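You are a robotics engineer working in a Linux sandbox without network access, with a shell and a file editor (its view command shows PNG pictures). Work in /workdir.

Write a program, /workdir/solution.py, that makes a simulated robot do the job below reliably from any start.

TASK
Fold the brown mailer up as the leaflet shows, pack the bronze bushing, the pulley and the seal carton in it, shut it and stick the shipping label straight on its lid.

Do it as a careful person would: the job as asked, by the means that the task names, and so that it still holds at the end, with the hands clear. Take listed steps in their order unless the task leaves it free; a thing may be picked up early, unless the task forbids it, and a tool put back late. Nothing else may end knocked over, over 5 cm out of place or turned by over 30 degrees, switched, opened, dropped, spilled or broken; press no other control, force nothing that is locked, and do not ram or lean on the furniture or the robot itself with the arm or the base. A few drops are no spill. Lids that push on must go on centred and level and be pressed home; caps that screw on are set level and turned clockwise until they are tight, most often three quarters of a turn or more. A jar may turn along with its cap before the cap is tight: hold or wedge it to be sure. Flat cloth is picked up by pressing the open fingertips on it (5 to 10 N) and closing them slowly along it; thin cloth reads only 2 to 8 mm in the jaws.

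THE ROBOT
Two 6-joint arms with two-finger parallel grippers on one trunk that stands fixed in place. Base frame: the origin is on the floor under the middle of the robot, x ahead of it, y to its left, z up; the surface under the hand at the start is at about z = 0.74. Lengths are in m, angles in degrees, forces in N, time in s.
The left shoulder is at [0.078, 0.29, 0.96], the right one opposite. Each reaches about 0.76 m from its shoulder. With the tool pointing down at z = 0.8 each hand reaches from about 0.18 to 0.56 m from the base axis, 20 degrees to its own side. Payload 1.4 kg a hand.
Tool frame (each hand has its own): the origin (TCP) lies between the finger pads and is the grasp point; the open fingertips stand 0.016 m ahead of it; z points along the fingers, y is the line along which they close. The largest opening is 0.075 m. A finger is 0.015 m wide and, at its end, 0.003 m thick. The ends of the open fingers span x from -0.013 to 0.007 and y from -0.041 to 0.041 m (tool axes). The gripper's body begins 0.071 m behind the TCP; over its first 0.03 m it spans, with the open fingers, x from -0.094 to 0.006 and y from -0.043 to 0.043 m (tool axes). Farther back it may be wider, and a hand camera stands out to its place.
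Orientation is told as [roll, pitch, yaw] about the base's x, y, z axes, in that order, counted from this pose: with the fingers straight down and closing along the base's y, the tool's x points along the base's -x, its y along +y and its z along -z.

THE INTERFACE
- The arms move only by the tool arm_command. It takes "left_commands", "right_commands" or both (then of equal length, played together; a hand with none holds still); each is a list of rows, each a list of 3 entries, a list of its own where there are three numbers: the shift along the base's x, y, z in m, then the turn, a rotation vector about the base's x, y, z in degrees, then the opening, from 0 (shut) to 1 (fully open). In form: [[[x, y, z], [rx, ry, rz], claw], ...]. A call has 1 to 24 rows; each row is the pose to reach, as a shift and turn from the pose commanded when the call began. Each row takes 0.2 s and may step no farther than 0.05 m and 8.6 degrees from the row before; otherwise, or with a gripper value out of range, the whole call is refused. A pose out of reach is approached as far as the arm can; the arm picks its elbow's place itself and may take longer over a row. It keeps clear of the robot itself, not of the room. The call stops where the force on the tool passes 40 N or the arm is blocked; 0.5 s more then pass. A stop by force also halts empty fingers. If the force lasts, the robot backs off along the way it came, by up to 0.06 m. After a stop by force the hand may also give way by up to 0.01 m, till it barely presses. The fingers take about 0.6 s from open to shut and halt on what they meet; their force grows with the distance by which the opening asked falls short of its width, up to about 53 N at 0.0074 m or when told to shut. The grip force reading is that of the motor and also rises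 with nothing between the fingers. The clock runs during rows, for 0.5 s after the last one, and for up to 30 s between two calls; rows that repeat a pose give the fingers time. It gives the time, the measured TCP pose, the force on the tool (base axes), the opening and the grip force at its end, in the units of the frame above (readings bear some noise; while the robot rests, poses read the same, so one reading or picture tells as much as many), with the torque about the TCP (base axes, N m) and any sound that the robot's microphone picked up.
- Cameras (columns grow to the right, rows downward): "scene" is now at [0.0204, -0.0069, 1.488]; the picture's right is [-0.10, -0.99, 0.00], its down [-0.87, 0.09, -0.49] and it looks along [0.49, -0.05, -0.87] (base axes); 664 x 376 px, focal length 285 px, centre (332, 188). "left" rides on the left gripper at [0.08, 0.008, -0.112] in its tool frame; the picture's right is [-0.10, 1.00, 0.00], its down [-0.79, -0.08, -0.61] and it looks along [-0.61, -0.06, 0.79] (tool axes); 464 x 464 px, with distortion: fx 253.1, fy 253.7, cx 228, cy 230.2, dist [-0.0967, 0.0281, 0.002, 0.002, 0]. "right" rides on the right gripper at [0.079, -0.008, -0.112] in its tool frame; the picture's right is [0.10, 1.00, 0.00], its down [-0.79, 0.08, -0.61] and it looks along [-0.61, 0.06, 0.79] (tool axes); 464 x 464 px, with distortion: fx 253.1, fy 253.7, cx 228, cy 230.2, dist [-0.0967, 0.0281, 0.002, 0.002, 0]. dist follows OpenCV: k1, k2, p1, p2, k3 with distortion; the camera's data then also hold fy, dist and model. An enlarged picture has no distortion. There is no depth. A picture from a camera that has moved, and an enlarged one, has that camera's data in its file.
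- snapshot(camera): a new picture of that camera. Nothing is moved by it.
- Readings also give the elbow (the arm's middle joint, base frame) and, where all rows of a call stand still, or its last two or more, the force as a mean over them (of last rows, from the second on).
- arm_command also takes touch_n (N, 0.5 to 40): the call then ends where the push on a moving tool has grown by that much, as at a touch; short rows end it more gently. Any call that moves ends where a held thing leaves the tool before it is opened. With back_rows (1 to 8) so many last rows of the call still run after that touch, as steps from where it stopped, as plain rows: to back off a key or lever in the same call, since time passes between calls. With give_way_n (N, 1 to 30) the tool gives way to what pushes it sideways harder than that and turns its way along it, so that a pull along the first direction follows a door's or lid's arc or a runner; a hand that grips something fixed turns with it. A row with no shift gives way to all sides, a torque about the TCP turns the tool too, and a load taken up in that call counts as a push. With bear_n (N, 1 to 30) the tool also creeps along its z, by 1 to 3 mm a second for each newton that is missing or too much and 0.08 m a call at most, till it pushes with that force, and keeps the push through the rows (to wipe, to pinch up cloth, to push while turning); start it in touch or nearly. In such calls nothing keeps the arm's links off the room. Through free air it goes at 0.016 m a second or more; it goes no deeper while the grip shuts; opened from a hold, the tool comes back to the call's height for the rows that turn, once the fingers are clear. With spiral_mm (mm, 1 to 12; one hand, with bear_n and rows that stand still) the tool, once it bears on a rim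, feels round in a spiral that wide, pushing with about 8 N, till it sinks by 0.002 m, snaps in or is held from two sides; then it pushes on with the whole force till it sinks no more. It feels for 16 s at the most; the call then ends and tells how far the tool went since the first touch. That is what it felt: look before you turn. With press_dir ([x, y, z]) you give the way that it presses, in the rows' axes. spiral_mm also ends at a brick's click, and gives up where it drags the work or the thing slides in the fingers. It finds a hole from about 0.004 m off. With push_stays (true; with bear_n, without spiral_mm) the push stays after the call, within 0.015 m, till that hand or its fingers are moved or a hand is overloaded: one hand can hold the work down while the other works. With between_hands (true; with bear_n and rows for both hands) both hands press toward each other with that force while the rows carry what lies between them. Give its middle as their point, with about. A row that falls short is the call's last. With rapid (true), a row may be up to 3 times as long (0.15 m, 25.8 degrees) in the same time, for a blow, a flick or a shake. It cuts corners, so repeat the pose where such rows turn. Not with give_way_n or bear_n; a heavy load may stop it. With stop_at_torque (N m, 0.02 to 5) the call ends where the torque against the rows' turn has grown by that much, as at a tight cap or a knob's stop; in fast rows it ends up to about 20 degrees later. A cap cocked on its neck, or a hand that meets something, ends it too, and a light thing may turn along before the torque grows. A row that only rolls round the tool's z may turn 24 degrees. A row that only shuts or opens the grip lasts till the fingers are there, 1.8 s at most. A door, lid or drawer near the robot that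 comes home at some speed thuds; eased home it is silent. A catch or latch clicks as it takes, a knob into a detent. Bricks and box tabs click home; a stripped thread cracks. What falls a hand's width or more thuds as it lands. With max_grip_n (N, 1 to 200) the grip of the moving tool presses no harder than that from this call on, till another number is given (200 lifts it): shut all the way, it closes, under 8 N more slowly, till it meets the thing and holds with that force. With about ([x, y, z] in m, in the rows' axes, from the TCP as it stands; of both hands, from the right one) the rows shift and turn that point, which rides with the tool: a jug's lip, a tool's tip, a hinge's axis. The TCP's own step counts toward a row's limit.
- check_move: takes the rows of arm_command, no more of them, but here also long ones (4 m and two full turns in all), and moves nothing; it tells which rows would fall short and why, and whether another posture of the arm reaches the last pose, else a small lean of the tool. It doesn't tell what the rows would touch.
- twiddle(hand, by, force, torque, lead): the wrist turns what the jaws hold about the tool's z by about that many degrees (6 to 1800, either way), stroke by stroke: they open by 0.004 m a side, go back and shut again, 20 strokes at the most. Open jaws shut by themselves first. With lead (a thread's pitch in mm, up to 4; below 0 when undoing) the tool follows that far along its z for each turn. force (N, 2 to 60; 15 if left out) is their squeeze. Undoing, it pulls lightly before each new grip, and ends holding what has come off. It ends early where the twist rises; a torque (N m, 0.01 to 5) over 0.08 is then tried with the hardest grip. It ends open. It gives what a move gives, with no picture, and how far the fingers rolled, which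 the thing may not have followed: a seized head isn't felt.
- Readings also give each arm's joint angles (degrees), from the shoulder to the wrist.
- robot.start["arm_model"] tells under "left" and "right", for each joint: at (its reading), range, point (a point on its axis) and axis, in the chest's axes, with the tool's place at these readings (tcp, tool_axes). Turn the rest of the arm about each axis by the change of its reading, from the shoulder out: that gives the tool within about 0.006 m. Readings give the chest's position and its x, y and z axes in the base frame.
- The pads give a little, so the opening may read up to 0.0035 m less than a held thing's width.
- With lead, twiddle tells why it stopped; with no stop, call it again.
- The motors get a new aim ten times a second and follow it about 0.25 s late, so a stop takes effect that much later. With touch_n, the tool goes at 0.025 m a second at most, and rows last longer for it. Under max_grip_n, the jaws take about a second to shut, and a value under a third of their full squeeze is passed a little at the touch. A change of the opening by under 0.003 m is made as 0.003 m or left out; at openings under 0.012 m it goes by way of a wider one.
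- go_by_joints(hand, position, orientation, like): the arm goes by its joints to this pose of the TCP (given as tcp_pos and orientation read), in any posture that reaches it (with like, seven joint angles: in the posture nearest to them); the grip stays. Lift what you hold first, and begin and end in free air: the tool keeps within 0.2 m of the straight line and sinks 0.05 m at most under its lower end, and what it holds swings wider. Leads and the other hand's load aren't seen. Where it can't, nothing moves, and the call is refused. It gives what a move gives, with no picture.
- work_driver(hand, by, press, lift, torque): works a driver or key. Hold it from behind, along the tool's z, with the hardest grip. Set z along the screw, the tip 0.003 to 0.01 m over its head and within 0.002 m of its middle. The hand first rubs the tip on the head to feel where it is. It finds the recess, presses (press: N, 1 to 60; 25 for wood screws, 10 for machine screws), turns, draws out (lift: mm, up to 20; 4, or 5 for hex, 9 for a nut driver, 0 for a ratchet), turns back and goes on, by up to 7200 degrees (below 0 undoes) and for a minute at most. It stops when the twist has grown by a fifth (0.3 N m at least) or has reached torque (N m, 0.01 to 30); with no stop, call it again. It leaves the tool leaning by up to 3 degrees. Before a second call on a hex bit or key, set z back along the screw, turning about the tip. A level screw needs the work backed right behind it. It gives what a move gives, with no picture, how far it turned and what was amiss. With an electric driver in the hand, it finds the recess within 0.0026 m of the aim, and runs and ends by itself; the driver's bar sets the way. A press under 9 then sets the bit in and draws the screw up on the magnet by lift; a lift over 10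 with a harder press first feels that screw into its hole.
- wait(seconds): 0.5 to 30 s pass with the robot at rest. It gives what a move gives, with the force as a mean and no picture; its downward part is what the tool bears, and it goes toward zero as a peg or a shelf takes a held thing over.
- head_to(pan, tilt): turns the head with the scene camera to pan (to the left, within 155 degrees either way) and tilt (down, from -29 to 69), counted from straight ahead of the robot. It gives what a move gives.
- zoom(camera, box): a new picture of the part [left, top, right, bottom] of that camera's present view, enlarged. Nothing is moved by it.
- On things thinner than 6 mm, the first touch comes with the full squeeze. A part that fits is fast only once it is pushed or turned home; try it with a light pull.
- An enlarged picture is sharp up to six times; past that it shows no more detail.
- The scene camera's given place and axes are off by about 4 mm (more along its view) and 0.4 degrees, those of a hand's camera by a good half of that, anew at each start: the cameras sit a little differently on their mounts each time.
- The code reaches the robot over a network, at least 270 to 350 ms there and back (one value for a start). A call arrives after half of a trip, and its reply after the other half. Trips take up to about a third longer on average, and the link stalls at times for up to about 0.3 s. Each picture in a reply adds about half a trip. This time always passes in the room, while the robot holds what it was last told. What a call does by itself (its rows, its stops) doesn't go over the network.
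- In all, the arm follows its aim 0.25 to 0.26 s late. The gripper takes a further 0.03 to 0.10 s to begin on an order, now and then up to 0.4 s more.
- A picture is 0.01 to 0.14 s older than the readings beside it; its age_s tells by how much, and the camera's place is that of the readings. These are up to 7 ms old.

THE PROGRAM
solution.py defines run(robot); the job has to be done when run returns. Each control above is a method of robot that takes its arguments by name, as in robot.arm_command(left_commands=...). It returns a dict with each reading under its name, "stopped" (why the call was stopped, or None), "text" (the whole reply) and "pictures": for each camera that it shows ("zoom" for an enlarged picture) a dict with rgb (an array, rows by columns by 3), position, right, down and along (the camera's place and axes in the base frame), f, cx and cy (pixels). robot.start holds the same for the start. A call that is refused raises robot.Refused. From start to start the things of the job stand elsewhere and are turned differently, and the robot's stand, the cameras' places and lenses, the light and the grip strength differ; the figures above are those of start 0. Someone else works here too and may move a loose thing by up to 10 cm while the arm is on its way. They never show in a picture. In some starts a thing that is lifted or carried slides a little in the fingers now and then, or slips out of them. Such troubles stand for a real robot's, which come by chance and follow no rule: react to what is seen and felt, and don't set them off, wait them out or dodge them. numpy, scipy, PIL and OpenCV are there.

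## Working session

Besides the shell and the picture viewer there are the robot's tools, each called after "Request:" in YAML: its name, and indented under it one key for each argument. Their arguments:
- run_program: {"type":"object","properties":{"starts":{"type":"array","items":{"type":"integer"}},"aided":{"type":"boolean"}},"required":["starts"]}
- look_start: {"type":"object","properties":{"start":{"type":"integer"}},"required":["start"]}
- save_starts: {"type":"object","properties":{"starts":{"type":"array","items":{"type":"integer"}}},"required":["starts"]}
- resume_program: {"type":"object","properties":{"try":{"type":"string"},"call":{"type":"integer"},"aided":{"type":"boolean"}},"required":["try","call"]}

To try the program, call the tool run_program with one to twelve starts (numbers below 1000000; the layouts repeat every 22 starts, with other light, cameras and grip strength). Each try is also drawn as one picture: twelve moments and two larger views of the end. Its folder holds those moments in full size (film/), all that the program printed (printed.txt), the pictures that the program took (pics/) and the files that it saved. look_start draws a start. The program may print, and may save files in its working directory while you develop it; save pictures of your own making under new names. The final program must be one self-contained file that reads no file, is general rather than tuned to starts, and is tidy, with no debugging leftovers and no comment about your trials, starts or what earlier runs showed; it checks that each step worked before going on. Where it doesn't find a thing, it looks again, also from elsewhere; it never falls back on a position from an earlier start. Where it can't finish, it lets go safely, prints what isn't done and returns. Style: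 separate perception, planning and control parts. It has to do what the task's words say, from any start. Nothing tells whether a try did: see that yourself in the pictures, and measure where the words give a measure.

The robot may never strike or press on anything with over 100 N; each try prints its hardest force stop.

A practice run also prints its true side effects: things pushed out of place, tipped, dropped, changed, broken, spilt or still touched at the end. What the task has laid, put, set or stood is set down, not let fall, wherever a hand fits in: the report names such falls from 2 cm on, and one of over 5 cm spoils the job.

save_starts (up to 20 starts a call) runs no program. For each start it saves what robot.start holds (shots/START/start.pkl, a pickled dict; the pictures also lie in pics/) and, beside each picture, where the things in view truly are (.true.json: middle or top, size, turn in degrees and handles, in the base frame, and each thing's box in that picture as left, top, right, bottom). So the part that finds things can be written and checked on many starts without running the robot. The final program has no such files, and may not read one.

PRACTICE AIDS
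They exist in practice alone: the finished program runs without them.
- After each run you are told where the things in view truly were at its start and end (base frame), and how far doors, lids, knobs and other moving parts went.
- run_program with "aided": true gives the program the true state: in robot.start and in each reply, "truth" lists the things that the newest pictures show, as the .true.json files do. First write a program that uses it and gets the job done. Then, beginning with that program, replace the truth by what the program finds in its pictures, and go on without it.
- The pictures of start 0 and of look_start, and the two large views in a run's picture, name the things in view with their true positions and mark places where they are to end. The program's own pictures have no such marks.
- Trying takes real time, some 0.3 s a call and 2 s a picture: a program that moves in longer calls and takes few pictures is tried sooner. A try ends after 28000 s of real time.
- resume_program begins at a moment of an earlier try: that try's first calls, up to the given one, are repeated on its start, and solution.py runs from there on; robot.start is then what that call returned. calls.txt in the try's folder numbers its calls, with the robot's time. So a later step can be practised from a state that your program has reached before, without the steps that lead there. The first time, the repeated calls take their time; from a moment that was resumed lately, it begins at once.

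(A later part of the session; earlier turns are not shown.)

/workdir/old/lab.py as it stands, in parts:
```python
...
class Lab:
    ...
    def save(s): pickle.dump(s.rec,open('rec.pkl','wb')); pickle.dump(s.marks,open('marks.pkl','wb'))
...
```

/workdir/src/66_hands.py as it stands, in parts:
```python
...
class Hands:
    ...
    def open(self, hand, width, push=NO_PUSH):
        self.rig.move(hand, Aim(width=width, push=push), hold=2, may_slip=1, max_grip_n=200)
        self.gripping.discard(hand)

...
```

Request:
run_program:
  starts: [419,420,421,423,426,427,429,433,434,437,438,439]
  aided: false

```text
start 419: the program ran to its end; ended at 2289 s after 969 calls; force stops 0; side effects: none; picture: runs/122_start419/film.png
truly, at the start (base frame, m): brown mailer middle [0.532, 0.1, 0.741], turned 131.0 degrees; bronze bushing middle [0.402, 0.443, 0.749], turned -126.0 degrees; brown mailer inside top [0.529, 0.097, 0.743], turned 131.0 degrees; pulley middle [0.413, 0.338, 0.748], turned 26.0 degrees; seal carton middle [0.616, 0.275, 0.748], turned -121.0 degrees; shipping label middle [0.575, -0.277, 0.815], turned -113.0 degrees; brown mailer tuck flap middle [0.351, -0.06, 0.741], turned to -0.0 degrees (shut 90.0, open 0.0); brown mailer right lid wing middle [0.339, 0.07, 0.741], turned to 0.0 degrees (shut 90.0, open 0.0); brown mailer lid middle [0.409, -0.009, 0.741], turned to -0.0 degrees (shut 90.0, open 0.0); brown mailer right back ear middle [0.396, 0.13, 0.741], turned to 0.0 degrees (shut 90.0, open 0.0); brown mailer right inner wall middle [0.404, 0.245, 0.741], turned to -0.0 degrees (shut 90.0, open 0.0); brown mailer back wall middle [0.47, 0.045, 0.741], turned to -0.0 degrees (shut 90.0, open 0.0); brown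 mailer left lid wing middle [0.479, -0.087, 0.741], turned to 0.0 degrees (shut 90.0, open 0.0); brown mailer right wall top middle [0.426, 0.22, 0.741], turned to -0.0 degrees (shut 90.0, open 0.0); brown mailer right outer wall middle [0.449, 0.194, 0.741], turned to -0.0 degrees (shut 90.0, open 0.0); brown mailer left back ear middle [0.545, -0.038, 0.741], turned to 0.0 degrees (shut 90.0, open 0.0)
truly, at the end (base frame, m): brown mailer middle [0.411, 0.036, 0.741], turned -97.0 degrees; bronze bushing middle [0.414, 0.091, 0.752], turned -125.0 degrees; shipping label middle [0.414, 0.014, 0.804], turned -97.0 degrees; brown mailer left wall top middle [0.421, 0.125, 0.805], turned to 82.5 degrees (shut 90.0, open 0.0)
truly, parts that move: brown mailer tuck flap turns from 90 (shut) to 0 (open) degrees: -0 at the start, -0 to 135.3 on the way, 88.1 at the end; brown mailer right lid wing turns from 90 (shut) to 0 (open) degrees: 0 at the start, -0.3 to 172 on the way, 96.4 at the end; brown mailer lid turns from 90 (shut) to 0 (open) degrees: -0 at the start, -65.2 to 91.5 on the way, 91.5 at the end; brown mailer right back ear turns from 90 (shut) to 0 (open) degrees: 0 at the start, -69.4 to 169.5 on the way, 89.5 at the end; brown mailer right inner wall turns from 90 (shut) to 0 (open) degrees: -0 at the start, -0 to 110.2 on the way, 98.4 at the end; brown mailer back wall turns from 90 (shut) to 0 (open) degrees: -0 at the start, -0 to 158.4 on the way, 91.1 at the end; brown mailer left lid wing turns from 90 (shut) to 0 (open) degrees: 0 at the start, 0 to 172 on the way, 96.9 at the end; brown mailer right wall top turns from 90 (shut) to 0 (open) degrees: -0 at the start, -4.3 to 98.1 on the way, 80.8 at the end
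Trouble with the left side wall: the left hand is held up
The mailer is folded, packed, shut and labelled.

start 420: the program ran to its end; ended at 2234 s after 965 calls; force stops 0; side effects: none; picture: runs/122_start420/film.png
truly, at the start (base frame, m): brown mailer middle [0.478, 0.126, 0.741], turned -74.0 degrees; bronze bushing middle [0.454, 0.378, 0.749], turned 12.0 degrees; brown mailer inside top [0.482, 0.127, 0.743], turned -74.0 degrees; pulley middle [0.49, 0.513, 0.748], turned -51.0 degrees; seal carton middle [0.612, 0.481, 0.748], turned -83.0 degrees; shipping label middle [0.601, -0.25, 0.815], turned -85.0 degrees; brown mailer left inner wall middle [0.424, 0.312, 0.741], turned to -0.0 degrees (shut 90.0, open 0.0); brown mailer left wall top middle [0.434, 0.279, 0.741], turned to -0.0 degrees (shut 90.0, open 0.0); brown mailer left front ear middle [0.368, 0.211, 0.741], turned to -0.0 degrees (shut 90.0, open 0.0); brown mailer left outer wall middle [0.443, 0.246, 0.741], turned to -0.0 degrees (shut 90.0, open 0.0); brown mailer right front ear middle [0.431, -0.005, 0.741], turned to -0.0 degrees (shut 90.0, open 0.0); brown mailer front wall middle [0.399, 0.103, 0.741], turned to 0.0 degrees (shut 90.0, open 0.0); brown mailer left back ear middle [0.525, 0.257, 0.741], turned to 0.0 degrees (shut 90.0, open 0.0); brown mailer right outer wall middle [0.513, 0.006, 0.741], turned to -0.0 degrees (shut 90.0, open 0.0); brown mailer right wall top middle [0.523, -0.028, 0.741], turned to -0.0 degrees (shut 90.0, open 0.0); brown mailer right inner wall middle [0.532, -0.06, 0.741], turned to -0.0 degrees (shut 90.0, open 0.0)
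truly, at the end (base frame, m): brown mailer middle [0.434, 0.035, 0.741], turned -88.0 degrees; bronze bushing middle [0.447, 0.09, 0.752], turned -10.0 degrees; shipping label middle [0.439, 0.012, 0.804], turned -90.0 degrees; brown mailer left wall top middle [0.431, 0.125, 0.805], turned to 81.6 degrees (shut 90.0, open 0.0)
truly, parts that move: brown mailer left inner wall turns from 90 (shut) to 0 (open) degrees: -0 at the start, -0 to 110.3 on the way, 97.7 at the end; brown mailer left wall top turns from 90 (shut) to 0 (open) degrees: -0 at the start, -0.7 to 98.2 on the way, 81.6 at the end; brown mailer left front ear turns from 90 (shut) to 0 (open) degrees: -0 at the start, -76.7 to 172 on the way, 89.5 at the end; brown mailer left outer wall turns from 90 (shut) to 0 (open) degrees: -0 at the start, -0.1 to 90.6 on the way, 89.6 at the end; brown mailer right front ear turns from 90 (shut) to 0 (open) degrees: -0 at the start, -77 to 172 on the way, 89.5 at the end; brown mailer front wall turns from 90 (shut) to 0 (open) degrees: 0 at the start, 0 to 162.4 on the way, 89.2 at the end; brown mailer left back ear turns from 90 (shut) to 0 (open) degrees: 0 at the start, -60.5 to 172 on the way, 89.5 at the end; brown mailer right outer wall turns from 90 (shut) to 0 (open) degrees: -0 at the start, -0.1 to 90.6 on the way, 89.6 at the end
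Trouble with packing the bronze bushing: the bronze bushing is not square in the grip
Trouble with packing the bronze bushing: the bronze bushing is not square in the grip
Trouble with packing the bronze bushing: the bronze bushing is not square in the grip
Trouble with packing the bronze bushing: stopped in row 2 (left hand): the held thing left the tool; the commanded pose is now the measured one
The mailer is folded, packed, shut and labelled.

start 421: the program ran to its end; ended at 2077 s after 898 calls; force stops 0; side effects: none; picture: runs/122_start421/film.png
truly, at the start (base frame, m): brown mailer middle [0.338, -0.001, 0.741], turned -105.0 degrees; brown mailer inside top [0.342, -0.002, 0.743], turned -105.0 degrees; pulley middle [0.503, 0.249, 0.748], turned -151.0 degrees; seal carton middle [0.418, 0.375, 0.748], turned 86.0 degrees; shipping label middle [0.409, -0.378, 0.815], turned -92.0 degrees; label feeder middle [0.457, -0.38, 0.777], turned -92.0 degrees; brown mailer left inner wall middle [0.389, 0.186, 0.741], turned to -0.0 degrees (shut 90.0, open 0.0); brown mailer left front ear middle [0.289, 0.129, 0.741], turned to -0.0 degrees (shut 90.0, open 0.0); brown mailer left wall top middle [0.38, 0.153, 0.741], turned to -0.0 degrees (shut 90.0, open 0.0); brown mailer left outer wall middle [0.371, 0.119, 0.741], turned to -0.0 degrees (shut 90.0, open 0.0); brown mailer left back ear middle [0.446, 0.086, 0.741], turned to 0.0 degrees (shut 90.0, open 0.0); brown mailer front wall middle [0.258, 0.02, 0.741], turned to 0.0 degrees (shut 90.0, open 0.0); brown mailer right inner wall middle [0.287, -0.188, 0.741], turned to -0.0 degrees (shut 90.0, open 0.0); brown mailer left lid wing middle [0.524, 0.057, 0.741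], turned to 0.0 degrees (shut 90.0, open 0.0); brown mailer right wall top middle [0.296, -0.156, 0.741], turned to -0.0 degrees (shut 90.0, open 0.0); brown mailer back wall middle [0.418, -0.023, 0.741], turned to -0.0 degrees (shut 90.0, open 0.0)
truly, at the end (base frame, m): brown mailer middle [0.402, 0.036, 0.741], turned -90.0 degrees; bronze bushing middle [0.399, 0.085, 0.752], turned -127.0 degrees; shipping label middle [0.406, 0.011, 0.804], turned -90.0 degrees; label feeder middle [0.457, -0.38, 0.777], turned -92.0 degrees; brown mailer left wall top middle [0.402, 0.126, 0.805], turned to 81.2 degrees (shut 90.0, open 0.0); brown mailer left outer wall middle [0.402, 0.129, 0.773], turned to 89.6 degrees (shut 90.0, open 0.0); brown mailer left inner wall middle [0.402, 0.122, 0.775], turned to 98.1 degrees (shut 90.0, open 0.0)
truly, parts that move: brown mailer left inner wall turns from 90 (shut) to 0 (open) degrees: -0 at the start, -0 to 110.5 on the way, 98.1 at the end; brown mailer left front ear turns from 90 (shut) to 0 (open) degrees: -0 at the start, -78.1 to 172 on the way, 89.5 at the end; brown mailer left wall top turns from 90 (shut) to 0 (open) degrees: -0 at the start, -0.6 to 98.1 on the way, 81.2 at the end; brown mailer left outer wall turns from 90 (shut) to 0 (open) degrees: -0 at the start, -0.1 to 90.6 on the way, 89.6 at the end; brown mailer left back ear turns from 90 (shut) to 0 (open) degrees: 0 at the start, -73.1 to 172 on the way, 89.5 at the end; brown mailer front wall turns from 90 (shut) to 0 (open) degrees: 0 at the start, 0 to 162.8 on the way, 89.3 at the end; brown mailer right inner wall turns from 90 (shut) to 0 (open) degrees: -0 at the start, -0.1 to 110.9 on the way, 98.2 at the end; brown mailer left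 lid wing turns from 90 (shut) to 0 (open) degrees: 0 at the start, -1 to 172 on the way, 93.9 at the end
Trouble with packing the seal carton: the seal carton is not square in the grip
The mailer is folded, packed, shut and labelled.

start 423: the program ran to its end; ended at 2033 s after 849 calls; force stops 0; side effects: none; picture: runs/122_start423/film.png
truly, at the start (base frame, m): brown mailer middle [0.353, 0.16, 0.741], turned -91.0 degrees; bronze bushing middle [0.293, 0.471, 0.749], turned 61.0 degrees; brown mailer inside top [0.357, 0.16, 0.743], turned -91.0 degrees; pulley middle [0.457, 0.446, 0.748], turned 45.0 degrees; seal carton middle [0.604, 0.356, 0.748], turned 109.0 degrees; shipping label middle [0.375, -0.267, 0.815], turned -94.0 degrees; brown mailer right front ear middle [0.269, 0.05, 0.741], turned to -0.0 degrees (shut 90.0, open 0.0); brown mailer right wall top middle [0.349, 0.0, 0.741], turned to -0.0 degrees (shut 90.0, open 0.0); brown mailer right outer wall middle [0.35, 0.035, 0.741], turned to -0.0 degrees (shut 90.0, open 0.0); brown mailer right inner wall middle [0.348, -0.034, 0.741], turned to -0.0 degrees (shut 90.0, open 0.0); brown mailer front wall middle [0.27, 0.162, 0.741], turned to 0.0 degrees (shut 90.0, open 0.0); brown mailer right back ear middle [0.432, 0.046, 0.741], turned to 0.0 degrees (shut 90.0, open 0.0); brown mailer left front ear middle [0.274, 0.275, 0.741], turned to -0.0 degrees (shut 90.0, open 0.0); brown mailer left inner wall middle [0.358, 0.354, 0.741], turned to -0.0 degrees (shut 90.0, open 0.0); brown mailer left wall top middle [0.357, 0.32, 0.741], turned to -0.0 degrees (shut 90.0, open 0.0); brown mailer back wall middle [0.436, 0.158, 0.741], turned to -0.0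 degrees (shut 90.0, open 0.0)
truly, at the end (base frame, m): brown mailer middle [0.417, 0.03, 0.741], turned -91.0 degrees; bronze bushing middle [0.435, 0.083, 0.752], turned 47.0 degrees; shipping label middle [0.415, 0.006, 0.804], turned -91.0 degrees; label feeder middle [0.423, -0.27, 0.777], turned -94.0 degrees; brown mailer left wall top middle [0.418, 0.12, 0.805], turned to 81.9 degrees (shut 90.0, open 0.0)
truly, parts that move: brown mailer right front ear turns from 90 (shut) to 0 (open) degrees: -0 at the start, -78.8 to 172 on the way, 89.5 at the end; brown mailer right wall top turns from 90 (shut) to 0 (open) degrees: -0 at the start, -0.7 to 98 on the way, 80.5 at the end; brown mailer right outer wall turns from 90 (shut) to 0 (open) degrees: -0 at the start, -0.1 to 90.6 on the way, 89.6 at the end; brown mailer right inner wall turns from 90 (shut) to 0 (open) degrees: -0 at the start, -0.1 to 107.1 on the way, 98.8 at the end; brown mailer front wall turns from 90 (shut) to 0 (open) degrees: 0 at the start, 0 to 163 on the way, 89.3 at the end; brown mailer right back ear turns from 90 (shut) to 0 (open) degrees: 0 at the start, -67.5 to 172 on the way, 89.5 at the end; brown mailer left front ear turns from 90 (shut) to 0 (open) degrees: -0 at the start, -78.8 to 172 on the way, 89.5 at the end; brown mailer left inner wall turns from 90 (shut) to 0 (open) degrees: -0 at the start, -0.1 to 103.7 on the way, 97.4 at the end
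Trouble with the left side wall: the left hand is held up
The mailer is folded, packed, shut and labelled.

start 426: the program ran to its end; ended at 2165 s after 943 calls; force stops 0; side effects: none; picture: runs/122_start426/film.png
truly, at the start (base frame, m): brown mailer middle [0.4, 0.042, 0.741], turned -87.0 degrees; bronze bushing middle [0.482, 0.263, 0.749], turned 91.0 degrees; brown mailer inside top [0.404, 0.042, 0.743], turned -87.0 degrees; pulley middle [0.33, 0.369, 0.748], turned -67.0 degrees; seal carton middle [0.436, 0.342, 0.748], turned 1.0 degrees; shipping label middle [0.414, -0.281, 0.815], turned -88.0 degrees; brown mailer left inner wall middle [0.388, 0.235, 0.741], turned to -0.0 degrees (shut 90.0, open 0.0); brown mailer left wall top middle [0.39, 0.201, 0.741], turned to -0.0 degrees (shut 90.0, open 0.0); brown mailer left front ear middle [0.312, 0.149, 0.741], turned to -0.0 degrees (shut 90.0, open 0.0); brown mailer left outer wall middle [0.392, 0.166, 0.741], turned to -0.0 degrees (shut 90.0, open 0.0); brown mailer left back ear middle [0.475, 0.159, 0.741], turned to 0.0 degrees (shut 90.0, open 0.0); label feeder middle [0.461, -0.28, 0.777], turned -88.0 degrees; brown mailer front wall middle [0.317, 0.037, 0.741], turned to 0.0 degrees (shut 90.0, open 0.0); brown mailer back wall middle [0.483, 0.046, 0.741], turned to -0.0 degrees (shut 90.0, open 0.0); brown mailer left lid wing middle [0.558, 0.156, 0.741], turned to 0.0 degrees (shut 90.0, open 0.0); brown mailer right inner wall middle [0.411, -0.152, 0.741], turned to -0.0 degrees (shut 90.0, open 0.0)
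truly, at the end (base frame, m): brown mailer middle [0.408, 0.032, 0.741], turned -88.0 degrees; bronze bushing middle [0.423, 0.084, 0.752], turned 93.0 degrees; shipping label middle [0.417, 0.008, 0.804], turned -89.0 degrees; label feeder middle [0.462, -0.279, 0.777], turned -88.0 degrees; brown mailer left wall top middle [0.405, 0.122, 0.805], turned to 81.4 degrees (shut 90.0, open 0.0); brown mailer left outer wall middle [0.405, 0.126, 0.773], turned to 89.6 degrees (shut 90.0, open 0.0)
truly, parts that move: brown mailer left inner wall turns from 90 (shut) to 0 (open) degrees: -0 at the start, -0 to 110.6 on the way, 97.9 at the end; brown mailer left wall top turns from 90 (shut) to 0 (open) degrees: -0 at the start, -1.2 to 98.4 on the way, 81.4 at the end; brown mailer left front ear turns from 90 (shut) to 0 (open) degrees: -0 at the start, -78.8 to 172 on the way, 89.5 at the end; brown mailer left outer wall turns from 90 (shut) to 0 (open) degrees: -0 at the start, -0.1 to 90.6 on the way, 89.6 at the end; brown mailer left back ear turns from 90 (shut) to 0 (open) degrees: 0 at the start, -63.3 to 169.9 on the way, 89.5 at the end; brown mailer front wall turns from 90 (shut) to 0 (open) degrees: 0 at the start, 0 to 163.1 on the way, 89.3 at the end; brown mailer back wall turns from 90 (shut) to 0 (open) degrees: -0 at the start, -0 to 157.5 on the way, 91.1 at the end; brown mailer left lid wing turns from 90 (shut) to 0 (open) degrees: 0 at the start, -0.1 to 172 on the way, 97.1 at the end
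Trouble with setting the seal carton aside: the seal carton is not square in the grip
The mailer is folded, packed, shut and labelled.

start 427: the program ran to its end; ended at 2254 s after 960 calls; force stops 1, the hardest at 40 N; side effects: none; picture: runs/122_start427/film.png
truly, at the start (base frame, m): brown mailer middle [0.39, -0.023, 0.741], turned -106.0 degrees; bronze bushing middle [0.387, 0.231, 0.749], turned 57.0 degrees; brown mailer inside top [0.394, -0.024, 0.743], turned -106.0 degrees; pulley middle [0.388, 0.328, 0.748], turned -35.0 degrees; seal carton middle [0.594, 0.126, 0.748], turned -97.0 degrees; shipping label middle [0.584, -0.354, 0.815], turned -116.0 degrees; brown mailer right front ear middle [0.28, -0.108, 0.741], turned to -0.0 degrees (shut 90.0, open 0.0); brown mailer left front ear middle [0.344, 0.108, 0.741], turned to -0.0 degrees (shut 90.0, open 0.0); brown mailer right outer wall middle [0.355, -0.143, 0.741], turned to -0.0 degrees (shut 90.0, open 0.0); brown mailer right wall top middle [0.345, -0.177, 0.741], turned to -0.0 degrees (shut 90.0, open 0.0); brown mailer right inner wall middle [0.336, -0.209, 0.741], turned to -0.0 degrees (shut 90.0, open 0.0); brown mailer left outer wall middle [0.425, 0.097, 0.741], turned to -0.0 degrees (shut 90.0, open 0.0); brown mailer left wall top middle [0.435, 0.13, 0.741], turned to -0.0 degrees (shut 90.0, open 0.0); brown mailer right back ear middle [0.437, -0.154, 0.741], turned to 0.0 degrees (shut 90.0, open 0.0); brown mailer front wall middle [0.311, 0.0, 0.741], turned to 0.0 degrees (shut 90.0, open 0.0); brown mailer left inner wall middle [0.445, 0.163, 0.741], turned to -0.0 degrees (shut 90.0, open 0.0)
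truly, at the end (base frame, m): brown mailer middle [0.397, 0.035, 0.741], turned -91.0 degrees; bronze bushing middle [0.395, 0.087, 0.752], turned 90.0 degrees; shipping label middle [0.404, 0.01, 0.804], turned -91.0 degrees; brown mailer left wall top middle [0.398, 0.126, 0.805], turned to 82.5 degrees (shut 90.0, open 0.0); brown mailer left outer wall middle [0.398, 0.129, 0.773], turned to 89.6 degrees (shut 90.0, open 0.0); label feeder middle [0.628, -0.375, 0.777], turned -116.0 degrees; brown mailer left inner wall middle [0.398, 0.122, 0.775], turned to 96.8 degrees (shut 90.0, open 0.0); brown mailer left lid wing middle [0.399, 0.116, 0.779], turned to 93.7 degrees (shut 90.0, open 0.0)
truly, parts that move: brown mailer right front ear turns from 90 (shut) to 0 (open) degrees: -0 at the start, -78.6 to 172 on the way, 89.5 at the end; brown mailer left front ear turns from 90 (shut) to 0 (open) degrees: -0 at the start, -78.6 to 172 on the way, 89.5 at the end; brown mailer right outer wall turns from 90 (shut) to 0 (open) degrees: -0 at the start, -0.1 to 90.7 on the way, 89.6 at the end; brown mailer right wall top turns from 90 (shut) to 0 (open) degrees: -0 at the start, -0.6 to 97.9 on the way, 80.5 at the end; brown mailer right inner wall turns from 90 (shut) to 0 (open) degrees: -0 at the start, -0 to 111.1 on the way, 98.8 at the end; brown mailer left outer wall turns from 90 (shut) to 0 (open) degrees: -0 at the start, -0.1 to 90.6 on the way, 89.6 at the end; brown mailer left wall top turns from 90 (shut) to 0 (open) degrees: -0 at the start, -0.3 to 98.7 on the way, 82.5 at the end; brown mailer right back ear turns from 90 (shut) to 0 (open) degrees: 0 at the start, -31.9 to 172 on the way, 89.5 at the end
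Trouble with setting the bronze bushing aside: the bronze bushing is not square in the grip
Trouble with the front wall: stopped in row 3 (left hand): the force on the tool passed its limit at 40 N (the readings are from after the stop); the commanded pose is now the measured one
The mailer is folded, packed, shut and labelled.

start 429: the program ran to its end; ended at 2236 s after 951 calls; force stops 0; side effects: none; picture: runs/122_start429/film.png
truly, at the start (base frame, m): brown mailer middle [0.482, 0.039, 0.741], turned 132.0 degrees; bronze bushing middle [0.516, 0.287, 0.749], turned 23.0 degrees; brown mailer inside top [0.479, 0.037, 0.743], turned 132.0 degrees; pulley middle [0.554, 0.414, 0.748], turned 35.0 degrees; seal carton middle [0.586, 0.19, 0.748], turned 10.0 degrees; shipping label middle [0.448, -0.339, 0.815], turned -124.0 degrees; brown mailer tuck flap middle [0.301, -0.121, 0.741], turned to -0.0 degrees (shut 90.0, open 0.0); brown mailer lid middle [0.359, -0.07, 0.741], turned to -0.0 degrees (shut 90.0, open 0.0); brown mailer right lid wing middle [0.29, 0.009, 0.741], turned to 0.0 degrees (shut 90.0, open 0.0); brown mailer back wall middle [0.42, -0.016, 0.741], turned to -0.0 degrees (shut 90.0, open 0.0); brown mailer left lid wing middle [0.429, -0.148, 0.741], turned to 0.0 degrees (shut 90.0, open 0.0); brown mailer right back ear middle [0.346, 0.069, 0.741], turned to 0.0 degrees (shut 90.0, open 0.0); brown mailer left back ear middle [0.496, -0.099, 0.741], turned to 0.0 degrees (shut 90.0, open 0.0); brown mailer right outer wall middle [0.399, 0.133, 0.741], turned to -0.0 degrees (shut 90.0, open 0.0); brown mailer left outer wall middle [0.565, -0.054, 0.741], turned to -0.0 degrees (shut 90.0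, open 0.0); brown mailer right wall top middle [0.376, 0.159, 0.741], turned to -0.0 degrees (shut 90.0, open 0.0)
truly, at the end (base frame, m): brown mailer middle [0.414, 0.029, 0.741], turned -94.0 degrees; bronze bushing middle [0.418, 0.084, 0.752], turned 22.0 degrees; shipping label middle [0.417, 0.01, 0.804], turned -94.0 degrees; label feeder middle [0.488, -0.366, 0.777], turned -124.0 degrees; brown mailer left wall top middle [0.421, 0.119, 0.805], turned to 81.4 degrees (shut 90.0, open 0.0)
truly, parts that move: brown mailer tuck flap turns from 90 (shut) to 0 (open) degrees: -0 at the start, -0 to 134.7 on the way, 88.1 at the end; brown mailer lid turns from 90 (shut) to 0 (open) degrees: -0 at the start, -63.9 to 91.5 on the way, 91.4 at the end; brown mailer right lid wing turns from 90 (shut) to 0 (open) degrees: 0 at the start, 0 to 172 on the way, 94.6 at the end; brown mailer back wall turns from 90 (shut) to 0 (open) degrees: -0 at the start, -0.1 to 158.1 on the way, 91.2 at the end; brown mailer left lid wing turns from 90 (shut) to 0 (open) degrees: 0 at the start, 0 to 172 on the way, 94.7 at the end; brown mailer right back ear turns from 90 (shut) to 0 (open) degrees: 0 at the start, -37.5 to 172 on the way, 89.5 at the end; brown mailer left back ear turns from 90 (shut) to 0 (open) degrees: 0 at the start, -68.5 to 171.3 on the way, 89.5 at the end; brown mailer right outer wall turns from 90 (shut) to 0 (open) degrees: -0 at the start, -0.1 to 90.6 on the way, 89.6 at the end
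Trouble with setting the bronze bushing aside: stopped in row 5 (left hand): the held thing left the tool; the commanded pose is now the measured one
Trouble with setting the bronze bushing aside: stopped in row 5 (left hand): the held thing left the tool; the commanded pose is now the measured one
The mailer is folded, packed, shut and labelled.

start 433: the program ran to its end; ended at 2104 s after 893 calls; force stops 1, the hardest at 40 N; side effects: none; picture: runs/122_start433/film.png
truly, at the start (base frame, m): brown mailer middle [0.461, 0.135, 0.741], turned -95.0 degrees; bronze bushing middle [0.581, 0.303, 0.749], turned 83.0 degrees; brown mailer inside top [0.465, 0.135, 0.743], turned -95.0 degrees; pulley middle [0.745, 0.273, 0.748], turned 18.0 degrees; seal carton middle [0.512, 0.436, 0.748], turned -37.0 degrees; shipping label middle [0.412, -0.253, 0.815], turned -114.0 degrees; brown mailer left front ear middle [0.39, 0.255, 0.741], turned to -0.0 degrees (shut 90.0, open 0.0); brown mailer right front ear middle [0.369, 0.031, 0.741], turned to -0.0 degrees (shut 90.0, open 0.0); brown mailer front wall middle [0.379, 0.143, 0.741], turned to 0.0 degrees (shut 90.0, open 0.0); brown mailer left outer wall middle [0.473, 0.259, 0.741], turned to -0.0 degrees (shut 90.0, open 0.0); brown mailer left wall top middle [0.476, 0.294, 0.741], turned to -0.0 degrees (shut 90.0, open 0.0); brown mailer right inner wall middle [0.442, -0.058, 0.741], turned to -0.0 degrees (shut 90.0, open 0.0); brown mailer right wall top middle [0.446, -0.024, 0.741], turned to -0.0 degrees (shut 90.0, open 0.0); brown mailer left inner wall middle [0.479, 0.328, 0.741], turned to -0.0 degrees (shut 90.0, open 0.0); brown mailer right outer wall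 middle [0.449, 0.01, 0.741], turned to -0.0 degrees (shut 90.0, open 0.0); brown mailer left back ear middle [0.553, 0.239, 0.741], turned to 0.0 degrees (shut 90.0, open 0.0)
truly, at the end (base frame, m): bronze bushing middle [0.39, 0.079, 0.752], turned 98.0 degrees; shipping label middle [0.391, 0.004, 0.804], turned -95.0 degrees; label feeder middle [0.456, -0.273, 0.777], turned -114.0 degrees; brown mailer left wall top middle [0.393, 0.12, 0.805], turned to 80.8 degrees (shut 90.0, open 0.0); brown mailer left outer wall middle [0.394, 0.123, 0.773], turned to 89.6 degrees (shut 90.0, open 0.0)
truly, parts that move: brown mailer left front ear turns from 90 (shut) to 0 (open) degrees: -0 at the start, -78.8 to 172 on the way, 89.5 at the end; brown mailer right front ear turns from 90 (shut) to 0 (open) degrees: -0 at the start, -78.8 to 172 on the way, 89.5 at the end; brown mailer front wall turns from 90 (shut) to 0 (open) degrees: 0 at the start, 0 to 163.3 on the way, 89.3 at the end; brown mailer left outer wall turns from 90 (shut) to 0 (open) degrees: -0 at the start, -0.1 to 90.6 on the way, 89.6 at the end; brown mailer left wall top turns from 90 (shut) to 0 (open) degrees: -0 at the start, -0.1 to 98.5 on the way, 80.8 at the end; brown mailer right inner wall turns from 90 (shut) to 0 (open) degrees: -0 at the start, -0 to 110.5 on the way, 97.2 at the end; brown mailer right wall top turns from 90 (shut) to 0 (open) degrees: -0 at the start, -0.6 to 98.6 on the way, 82.1 at the end; brown mailer left inner wall turns from 90 (shut) to 0 (open) degrees: -0 at the start, -0 to 110.1 on the way, 98.4 at the end
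Trouble with the front wall: stopped in row 12 (left hand): the force on the tool passed its limit at 40 N (the readings are from after the stop); the commanded pose is now the measured one
Trouble with packing the pulley: stopped in row 5 (left hand): the held thing left the tool; the commanded pose is now the measured one
The mailer is folded, packed, shut and labelled.

start 434: the program ran to its end; ended at 2227 s after 951 calls; force stops 0; side effects: none; picture: runs/122_start434/film.png
truly, at the start (base frame, m): brown mailer middle [0.431, 0.008, 0.741], turned -136.0 degrees; bronze bushing middle [0.496, 0.224, 0.749], turned -100.0 degrees; brown mailer inside top [0.434, 0.005, 0.743], turned -136.0 degrees; pulley middle [0.417, 0.299, 0.748], turned -156.0 degrees; seal carton middle [0.623, 0.241, 0.748], turned -107.0 degrees; shipping label middle [0.607, -0.302, 0.815], turned -93.0 degrees; brown mailer right wall top middle [0.317, -0.104, 0.741], turned to -0.0 degrees (shut 90.0, open 0.0); brown mailer right outer wall middle [0.342, -0.08, 0.741], turned to -0.0 degrees (shut 90.0, open 0.0); brown mailer right inner wall middle [0.293, -0.128, 0.741], turned to -0.0 degrees (shut 90.0, open 0.0); brown mailer right front ear middle [0.294, -0.013, 0.741], turned to -0.0 degrees (shut 90.0, open 0.0); brown mailer right back ear middle [0.408, -0.129, 0.741], turned to 0.0 degrees (shut 90.0, open 0.0); brown mailer front wall middle [0.373, 0.067, 0.741], turned to 0.0 degrees (shut 90.0, open 0.0); brown mailer back wall middle [0.489, -0.052, 0.741], turned to -0.0 degrees (shut 90.0, open 0.0); brown mailer right lid wing middle [0.471, -0.183, 0.741], turned to 0.0 degrees (shut 90.0, open 0.0); brown mailer lid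 middle [0.546, -0.11, 0.741], turned to -0.0 degrees (shut 90.0, open 0.0); brown mailer left front ear middle [0.455, 0.145, 0.741], turned to -0.0 degrees (shut 90.0, open 0.0)
truly, at the end (base frame, m): brown mailer middle [0.397, 0.033, 0.741], turned -89.0 degrees; bronze bushing middle [0.395, 0.086, 0.752], turned -81.0 degrees; shipping label middle [0.405, 0.008, 0.804], turned -89.0 degrees; brown mailer left wall top middle [0.395, 0.123, 0.805], turned to 80.5 degrees (shut 90.0, open 0.0); brown mailer left outer wall middle [0.395, 0.127, 0.773], turned to 89.6 degrees (shut 90.0, open 0.0)
truly, parts that move: brown mailer right wall top turns from 90 (shut) to 0 (open) degrees: -0 at the start, -4.1 to 98 on the way, 81 at the end; brown mailer right outer wall turns from 90 (shut) to 0 (open) degrees: -0 at the start, -0.7 to 90.6 on the way, 89.6 at the end; brown mailer right inner wall turns from 90 (shut) to 0 (open) degrees: -0 at the start, -0 to 110.4 on the way, 98.3 at the end; brown mailer right front ear turns from 90 (shut) to 0 (open) degrees: -0 at the start, -78.8 to 172 on the way, 89.5 at the end; brown mailer right back ear turns from 90 (shut) to 0 (open) degrees: 0 at the start, -69.5 to 171.3 on the way, 89.5 at the end; brown mailer front wall turns from 90 (shut) to 0 (open) degrees: 0 at the start, 0 to 163.4 on the way, 89.2 at the end; brown mailer back wall turns from 90 (shut) to 0 (open) degrees: -0 at the start, -0 to 158.4 on the way, 91.2 at the end; brown mailer right lid wing turns from 90 (shut) to 0 (open) degrees: 0 at the start, 0 to 172 on the way, 95.8 at the end
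Trouble with setting the seal carton aside: the seal carton is not square in the grip
The mailer is folded, packed, shut and labelled.

start 437: the program ran to its end; ended at 2288 s after 970 calls; force stops 1, the hardest at 45 N; side effects: none; picture: runs/122_start437/film.png
truly, at the start (base frame, m): brown mailer middle [0.489, 0.12, 0.741], turned 126.0 degrees; bronze bushing middle [0.366, 0.439, 0.749], turned -31.0 degrees; brown mailer inside top [0.486, 0.117, 0.743], turned 126.0 degrees; pulley middle [0.501, 0.417, 0.748], turned 103.0 degrees; seal carton middle [0.691, 0.348, 0.748], turned -111.0 degrees; shipping label middle [0.601, -0.137, 0.815], turned -124.0 degrees; brown mailer right inner wall middle [0.374, 0.276, 0.741], turned to -0.0 degrees (shut 90.0, open 0.0); brown mailer right wall top middle [0.394, 0.248, 0.741], turned to -0.0 degrees (shut 90.0, open 0.0); brown mailer right outer wall middle [0.415, 0.22, 0.741], turned to -0.0 degrees (shut 90.0, open 0.0); brown mailer right back ear middle [0.356, 0.162, 0.741], turned to 0.0 degrees (shut 90.0, open 0.0); brown mailer right front ear middle [0.488, 0.259, 0.741], turned to -0.0 degrees (shut 90.0, open 0.0); brown mailer right lid wing middle [0.294, 0.107, 0.741], turned to 0.0 degrees (shut 90.0, open 0.0); brown mailer back wall middle [0.422, 0.07, 0.741], turned to -0.0 degrees (shut 90.0, open 0.0); brown mailer front wall middle [0.555, 0.169, 0.741], turned to 0.0 degrees (shut 90.0, open 0.0); brown mailer left lid wing middle [0.419, -0.062, 0.741], turned to 0.0 degrees (shut 90.0, open 0.0); brown mailer lid middle [0.356, 0.022, 0.741], turned to -0.0 degrees (shut 90.0, open 0.0)
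truly, at the end (base frame, m): brown mailer middle [0.401, 0.037, 0.741], turned -89.0 degrees; bronze bushing middle [0.412, 0.088, 0.752], turned -35.0 degrees; shipping label middle [0.406, 0.013, 0.804], turned -89.0 degrees; brown mailer left wall top middle [0.399, 0.128, 0.805], turned to 81.3 degrees (shut 90.0, open 0.0); brown mailer left outer wall middle [0.399, 0.131, 0.773], turned to 89.6 degrees (shut 90.0, open 0.0); brown mailer left inner wall middle [0.399, 0.124, 0.775], turned to 98.0 degrees (shut 90.0, open 0.0)
truly, parts that move: brown mailer right inner wall turns from 90 (shut) to 0 (open) degrees: -0 at the start, -0 to 111.2 on the way, 98.1 at the end; brown mailer right wall top turns from 90 (shut) to 0 (open) degrees: -0 at the start, -0.1 to 98.4 on the way, 81.1 at the end; brown mailer right outer wall turns from 90 (shut) to 0 (open) degrees: -0 at the start, -0.1 to 90.6 on the way, 89.6 at the end; brown mailer right back ear turns from 90 (shut) to 0 (open) degrees: 0 at the start, -38.5 to 172 on the way, 89.5 at the end; brown mailer right front ear turns from 90 (shut) to 0 (open) degrees: -0 at the start, -78.5 to 172 on the way, 89.5 at the end; brown mailer right lid wing turns from 90 (shut) to 0 (open) degrees: 0 at the start, 0 to 172 on the way, 94.9 at the end; brown mailer back wall turns from 90 (shut) to 0 (open) degrees: -0 at the start, -0.3 to 158 on the way, 91.2 at the end; brown mailer front wall turns from 90 (shut) to 0 (open) degrees: 0 at the start, 0 to 162.9 on the way, 89.3 at the end
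Trouble with the front wall: stopped in row 12 (left hand): the force on the tool passed its limit at 45 N (the readings are from after the stop); the commanded pose is now the measured one
Trouble with the left side wall: the left hand is held up
The mailer is folded, packed, shut and labelled.

start 438: the program ran to its end; ended at 2290 s after 998 calls; force stops 0; side effects: none; picture: runs/122_start438/film.png
truly, at the start (base frame, m): brown mailer middle [0.454, -0.016, 0.741], turned -51.0 degrees; bronze bushing middle [0.544, 0.217, 0.749], turned 82.0 degrees; brown mailer inside top [0.457, -0.014, 0.743], turned -51.0 degrees; pulley middle [0.548, 0.332, 0.748], turned -159.0 degrees; seal carton middle [0.429, 0.252, 0.748], turned 4.0 degrees; shipping label middle [0.476, -0.384, 0.815], turned -94.0 degrees; brown mailer front wall middle [0.389, -0.068, 0.741], turned to 0.0 degrees (shut 90.0, open 0.0); brown mailer left front ear middle [0.32, 0.02, 0.741], turned to -0.0 degrees (shut 90.0, open 0.0); brown mailer right front ear middle [0.46, -0.155, 0.741], turned to -0.0 degrees (shut 90.0, open 0.0); brown mailer left outer wall middle [0.375, 0.081, 0.741], turned to -0.0 degrees (shut 90.0, open 0.0); brown mailer right outer wall middle [0.532, -0.114, 0.741], turned to -0.0 degrees (shut 90.0, open 0.0); brown mailer left wall top middle [0.354, 0.108, 0.741], turned to -0.0 degrees (shut 90.0, open 0.0); brown mailer right wall top middle [0.554, -0.141, 0.741], turned to -0.0 degrees (shut 90.0, open 0.0); brown mailer left inner wall middle [0.332, 0.135, 0.741], turned to -0.0 degrees (shut 90.0, open 0.0); brown mailer back wall middle [0.518, 0.036, 0.741], turned to -0.0 degrees (shut 90.0, open 0.0);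 brown mailer right inner wall middle [0.575, -0.168, 0.741], turned to -0.0 degrees (shut 90.0, open 0.0)
truly, at the end (base frame, m): brown mailer middle [0.394, 0.039, 0.741], turned -87.0 degrees; bronze bushing middle [0.409, 0.079, 0.752], turned 116.0 degrees; shipping label middle [0.4, 0.012, 0.804], turned -89.0 degrees; label feeder middle [0.524, -0.388, 0.777], turned -94.0 degrees; brown mailer left wall top middle [0.389, 0.129, 0.805], turned to 80.4 degrees (shut 90.0, open 0.0); brown mailer left outer wall middle [0.389, 0.133, 0.773], turned to 89.6 degrees (shut 90.0, open 0.0); brown mailer left inner wall middle [0.389, 0.126, 0.775], turned to 98.8 degrees (shut 90.0, open 0.0); brown mailer left lid wing middle [0.391, 0.118, 0.779], turned to 97.3 degrees (shut 90.0, open 0.0)
truly, parts that move: brown mailer front wall turns from 90 (shut) to 0 (open) degrees: 0 at the start, 0 to 162.8 on the way, 89.3 at the end; brown mailer left front ear turns from 90 (shut) to 0 (open) degrees: -0 at the start, -78.4 to 172 on the way, 89.5 at the end; brown mailer right front ear turns from 90 (shut) to 0 (open) degrees: -0 at the start, -78.4 to 172 on the way, 89.5 at the end; brown mailer left outer wall turns from 90 (shut) to 0 (open) degrees: -0 at the start, -0 to 90.6 on the way, 89.6 at the end; brown mailer right outer wall turns from 90 (shut) to 0 (open) degrees: -0 at the start, -0.1 to 90.6 on the way, 89.6 at the end; brown mailer left wall top turns from 90 (shut) to 0 (open) degrees: -0 at the start, -0.7 to 98.1 on the way, 80.4 at the end; brown mailer right wall top turns from 90 (shut) to 0 (open) degrees: -0 at the start, -0.5 to 98.1 on the way, 80.9 at the end; brown mailer left inner wall turns from 90 (shut) to 0 (open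) degrees: -0 at the start, -0 to 105.6 on the way, 98.8 at the end
Trouble with setting the bronze bushing aside: the bronze bushing is not square in the grip
Trouble with setting the bronze bushing aside: stopped in row 9 (left hand): the held thing left the tool; the commanded pose is now the measured one
Trouble with setting the bronze bushing aside: stopped in row 6 (left hand): the held thing left the tool; the commanded pose is now the measured one
Trouble with packing the seal carton: stopped in row 4 (left hand): the held thing left the tool; the commanded pose is now the measured one
The mailer is folded, packed, shut and labelled.

start 439: the program ran to its end; ended at 2283 s after 993 calls; force stops 0; side effects: none; picture: runs/122_start439/film.png
truly, at the start (base frame, m): brown mailer middle [0.494, -0.153, 0.741], turned 26.0 degrees; bronze bushing middle [0.506, 0.258, 0.749], turned 156.0 degrees; brown mailer inside top [0.493, -0.149, 0.743], turned 26.0 degrees; pulley middle [0.532, 0.158, 0.748], turned 57.0 degrees; seal carton middle [0.312, 0.337, 0.748], turned 2.0 degrees; shipping label middle [0.389, -0.375, 0.815], turned -84.0 degrees; brown mailer left back ear middle [0.357, -0.129, 0.741], turned to 0.0 degrees (shut 90.0, open 0.0); brown mailer left lid wing middle [0.328, -0.051, 0.741], turned to 0.0 degrees (shut 90.0, open 0.0); brown mailer tuck flap middle [0.388, 0.065, 0.741], turned to -0.0 degrees (shut 90.0, open 0.0); brown mailer left wall top middle [0.35, -0.223, 0.741], turned to -0.0 degrees (shut 90.0, open 0.0); brown mailer left outer wall middle [0.382, -0.207, 0.741], turned to -0.0 degrees (shut 90.0, open 0.0); brown mailer left inner wall middle [0.32, -0.237, 0.741], turned to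 -0.0 degrees (shut 90.0, open 0.0); brown mailer back wall middle [0.458, -0.078, 0.741], turned to -0.0 degrees (shut 90.0, open 0.0); brown mailer lid middle [0.422, -0.005, 0.741], turned to -0.0 degrees (shut 90.0, open 0.0); brown mailer left front ear middle [0.429, -0.275, 0.741], turned to -0.0 degrees (shut 90.0, open 0.0); brown mailer right lid wing middle [0.517, 0.041, 0.741], turned to 0.0 degrees (shut 90.0, open 0.0)
truly, at the end (base frame, m): brown mailer middle [0.411, 0.034, 0.741], turned -94.0 degrees; bronze bushing middle [0.416, 0.08, 0.752], turned 167.0 degrees; shipping label middle [0.414, 0.011, 0.804], turned -94.0 degrees; label feeder middle [0.436, -0.37, 0.777], turned -84.0 degrees; brown mailer left wall top middle [0.418, 0.124, 0.805], turned to 81.4 degrees (shut 90.0, open 0.0); brown mailer left outer wall middle [0.418, 0.127, 0.773], turned to 89.6 degrees (shut 90.0, open 0.0)
truly, parts that move: brown mailer left back ear turns from 90 (shut) to 0 (open) degrees: 0 at the start, -71 to 172 on the way, 89.5 at the end; brown mailer left lid wing turns from 90 (shut) to 0 (open) degrees: 0 at the start, -1.9 to 172 on the way, 93.6 at the end; brown mailer tuck flap turns from 90 (shut) to 0 (open) degrees: -0 at the start, -0 to 136.6 on the way, 88.1 at the end; brown mailer left wall top turns from 90 (shut) to 0 (open) degrees: -0 at the start, -0.4 to 98.3 on the way, 81.4 at the end; brown mailer left outer wall turns from 90 (shut) to 0 (open) degrees: -0 at the start, -0.1 to 90.6 on the way, 89.6 at the end; brown mailer left inner wall turns from 90 (shut) to 0 (open) degrees: -0 at the start, -0 to 110.2 on the way, 97.9 at the end; brown mailer back wall turns from 90 (shut) to 0 (open) degrees: -0 at the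 start, -0 to 158.9 on the way, 91.2 at the end; brown mailer lid turns from 90 (shut) to 0 (open) degrees: -0 at the start, -66.5 to 91.5 on the way, 91.5 at the end
Trouble with setting the pulley aside: stopped in row 6 (left hand): the held thing left the tool; the commanded pose is now the measured one
Trouble with packing the bronze bushing: stopped in row 5 (left hand): the held thing left the tool; the commanded pose is now the measured one
Trouble with packing the bronze bushing: the bronze bushing is not square in the grip
The mailer is folded, packed, shut and labelled.
```

```bash
cd /workdir && cmp solution.py runs/122_start419/solution.py && echo same; cp -r src old/src_122; ls runs/122_start419 runs/122_start419/film; ls runs/122_start419/pics | grep png | sort -n | tail -32 | tr '\n' ' '; tail -3 runs/122_start419/calls.txt | cut -c1-200
```

```text
same
runs/122_start419:
calls.txt
film
film.png
pics
printed.txt
solution.py

runs/122_start419/film:
00_0s.png
01_44s.png
02_121s.png
03_199s.png
04_314s.png
05_493s.png
06_766s.png
07_949s.png
08_1183s.png
09_1463s.png
10_1904s.png
11_2289s.png
835_zoom.png 841_zoom.png 861_zoom.png 862_zoom.png 864_left.png 875_zoom.png 885_zoom.png 886_zoom.png 887_zoom.png 889_left.png 901_zoom.png 911_zoom.png 912_zoom.png 913_zoom.png 915_left.png 925_zoom.png 933_zoom.png 934_zoom.png 935_zoom.png 936_zoom.png 937_zoom.png 941_zoom.png 977_zoom.png 978_zoom.png 980_right.png 994_zoom.png 995_zoom.png 997_zoom.png 1016_zoom.png 1018_zoom.png 1037_zoom.png 1038_zoom.png 967 2285.9 s arm_command
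968 2286.2 s zoom
969 2288.3 s zoom
```

View /workdir/runs/122_start420/film.png

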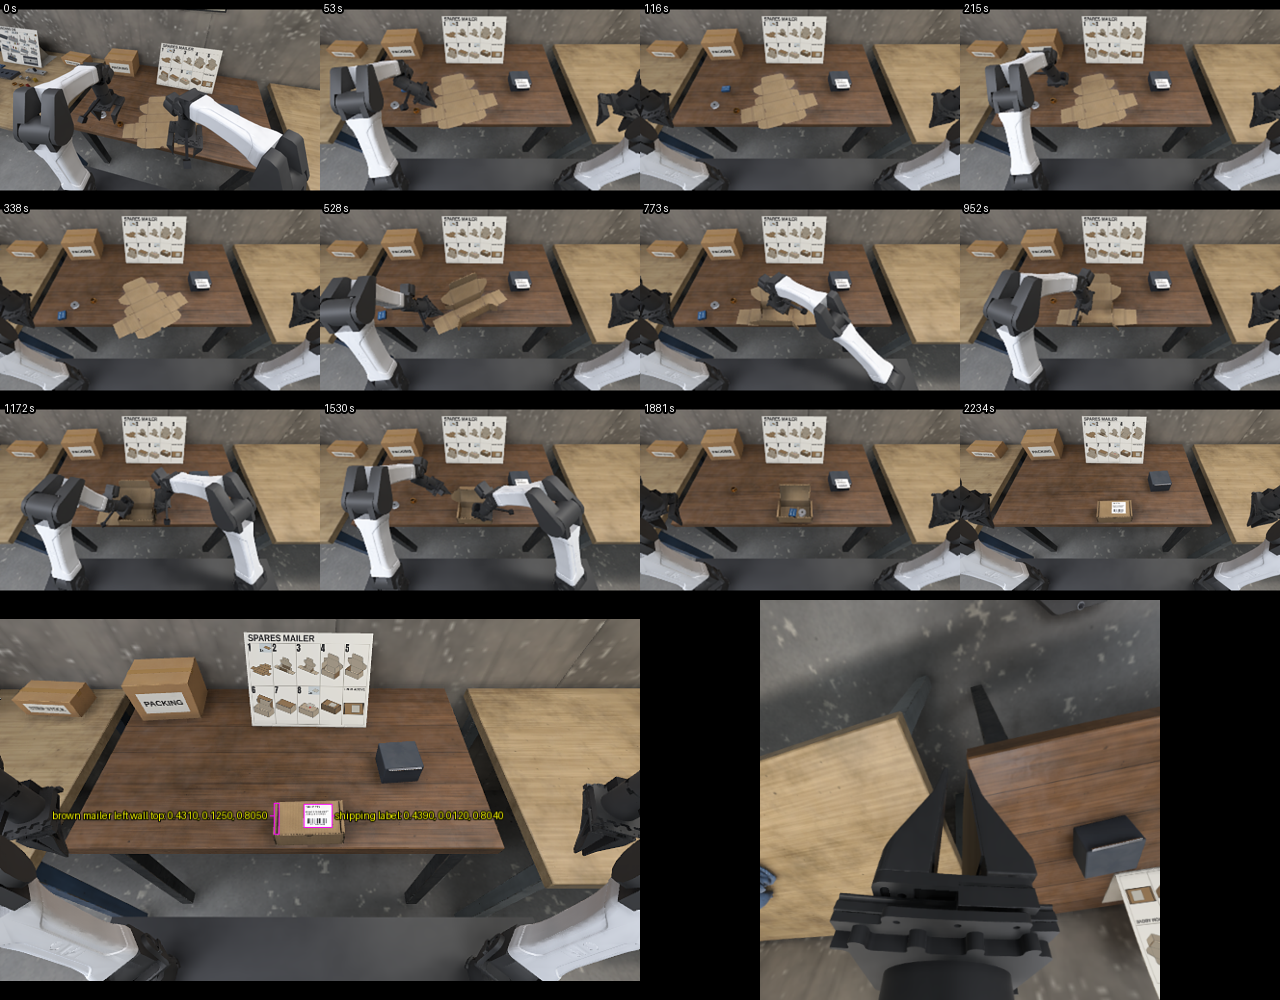

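```bash
cd /workdir && cat > dev/ends.py <<'E'
import sys,glob,os
from PIL import Image,ImageDraw
run=sys.argv[1]; ds=sorted(glob.glob('/workdir/runs/%s_start*'%run)); W,H=330,250
m=Image.new('RGB',(W*6,H*((len(ds)+2)//3)))
for k,d in enumerate(ds):
    fs=sorted(glob.glob(d+'/pics/*.png'),key=lambda f:int(os.path.basename(f).split('_')[0]))
    r=max(i for i,f in enumerate(fs) if f.endswith('_left.png'))
    nums=[int(os.path.basename(f).split('_')[0]) for f in fs]
    j=max(i for i in range(r+3,len(fs)) if nums[i]-nums[i-3]==3 and not any(f.endswith('_right.png') for f in fs[r:i+1]))
    for c,f in enumerate((fs[j-1],fs[-2])):
        im=Image.open(f).convert('RGB'); im.thumbnail((W,H)); ImageDraw.Draw(im).text((3,3),d.split('start')[-1],fill='yellow')
        m.paste(im,((k%3*2+c)*W,k//3*H))
m.save('/workdir/tmp/a.png')
E
python3 dev/ends.py 122
```

```text
(no output)
```

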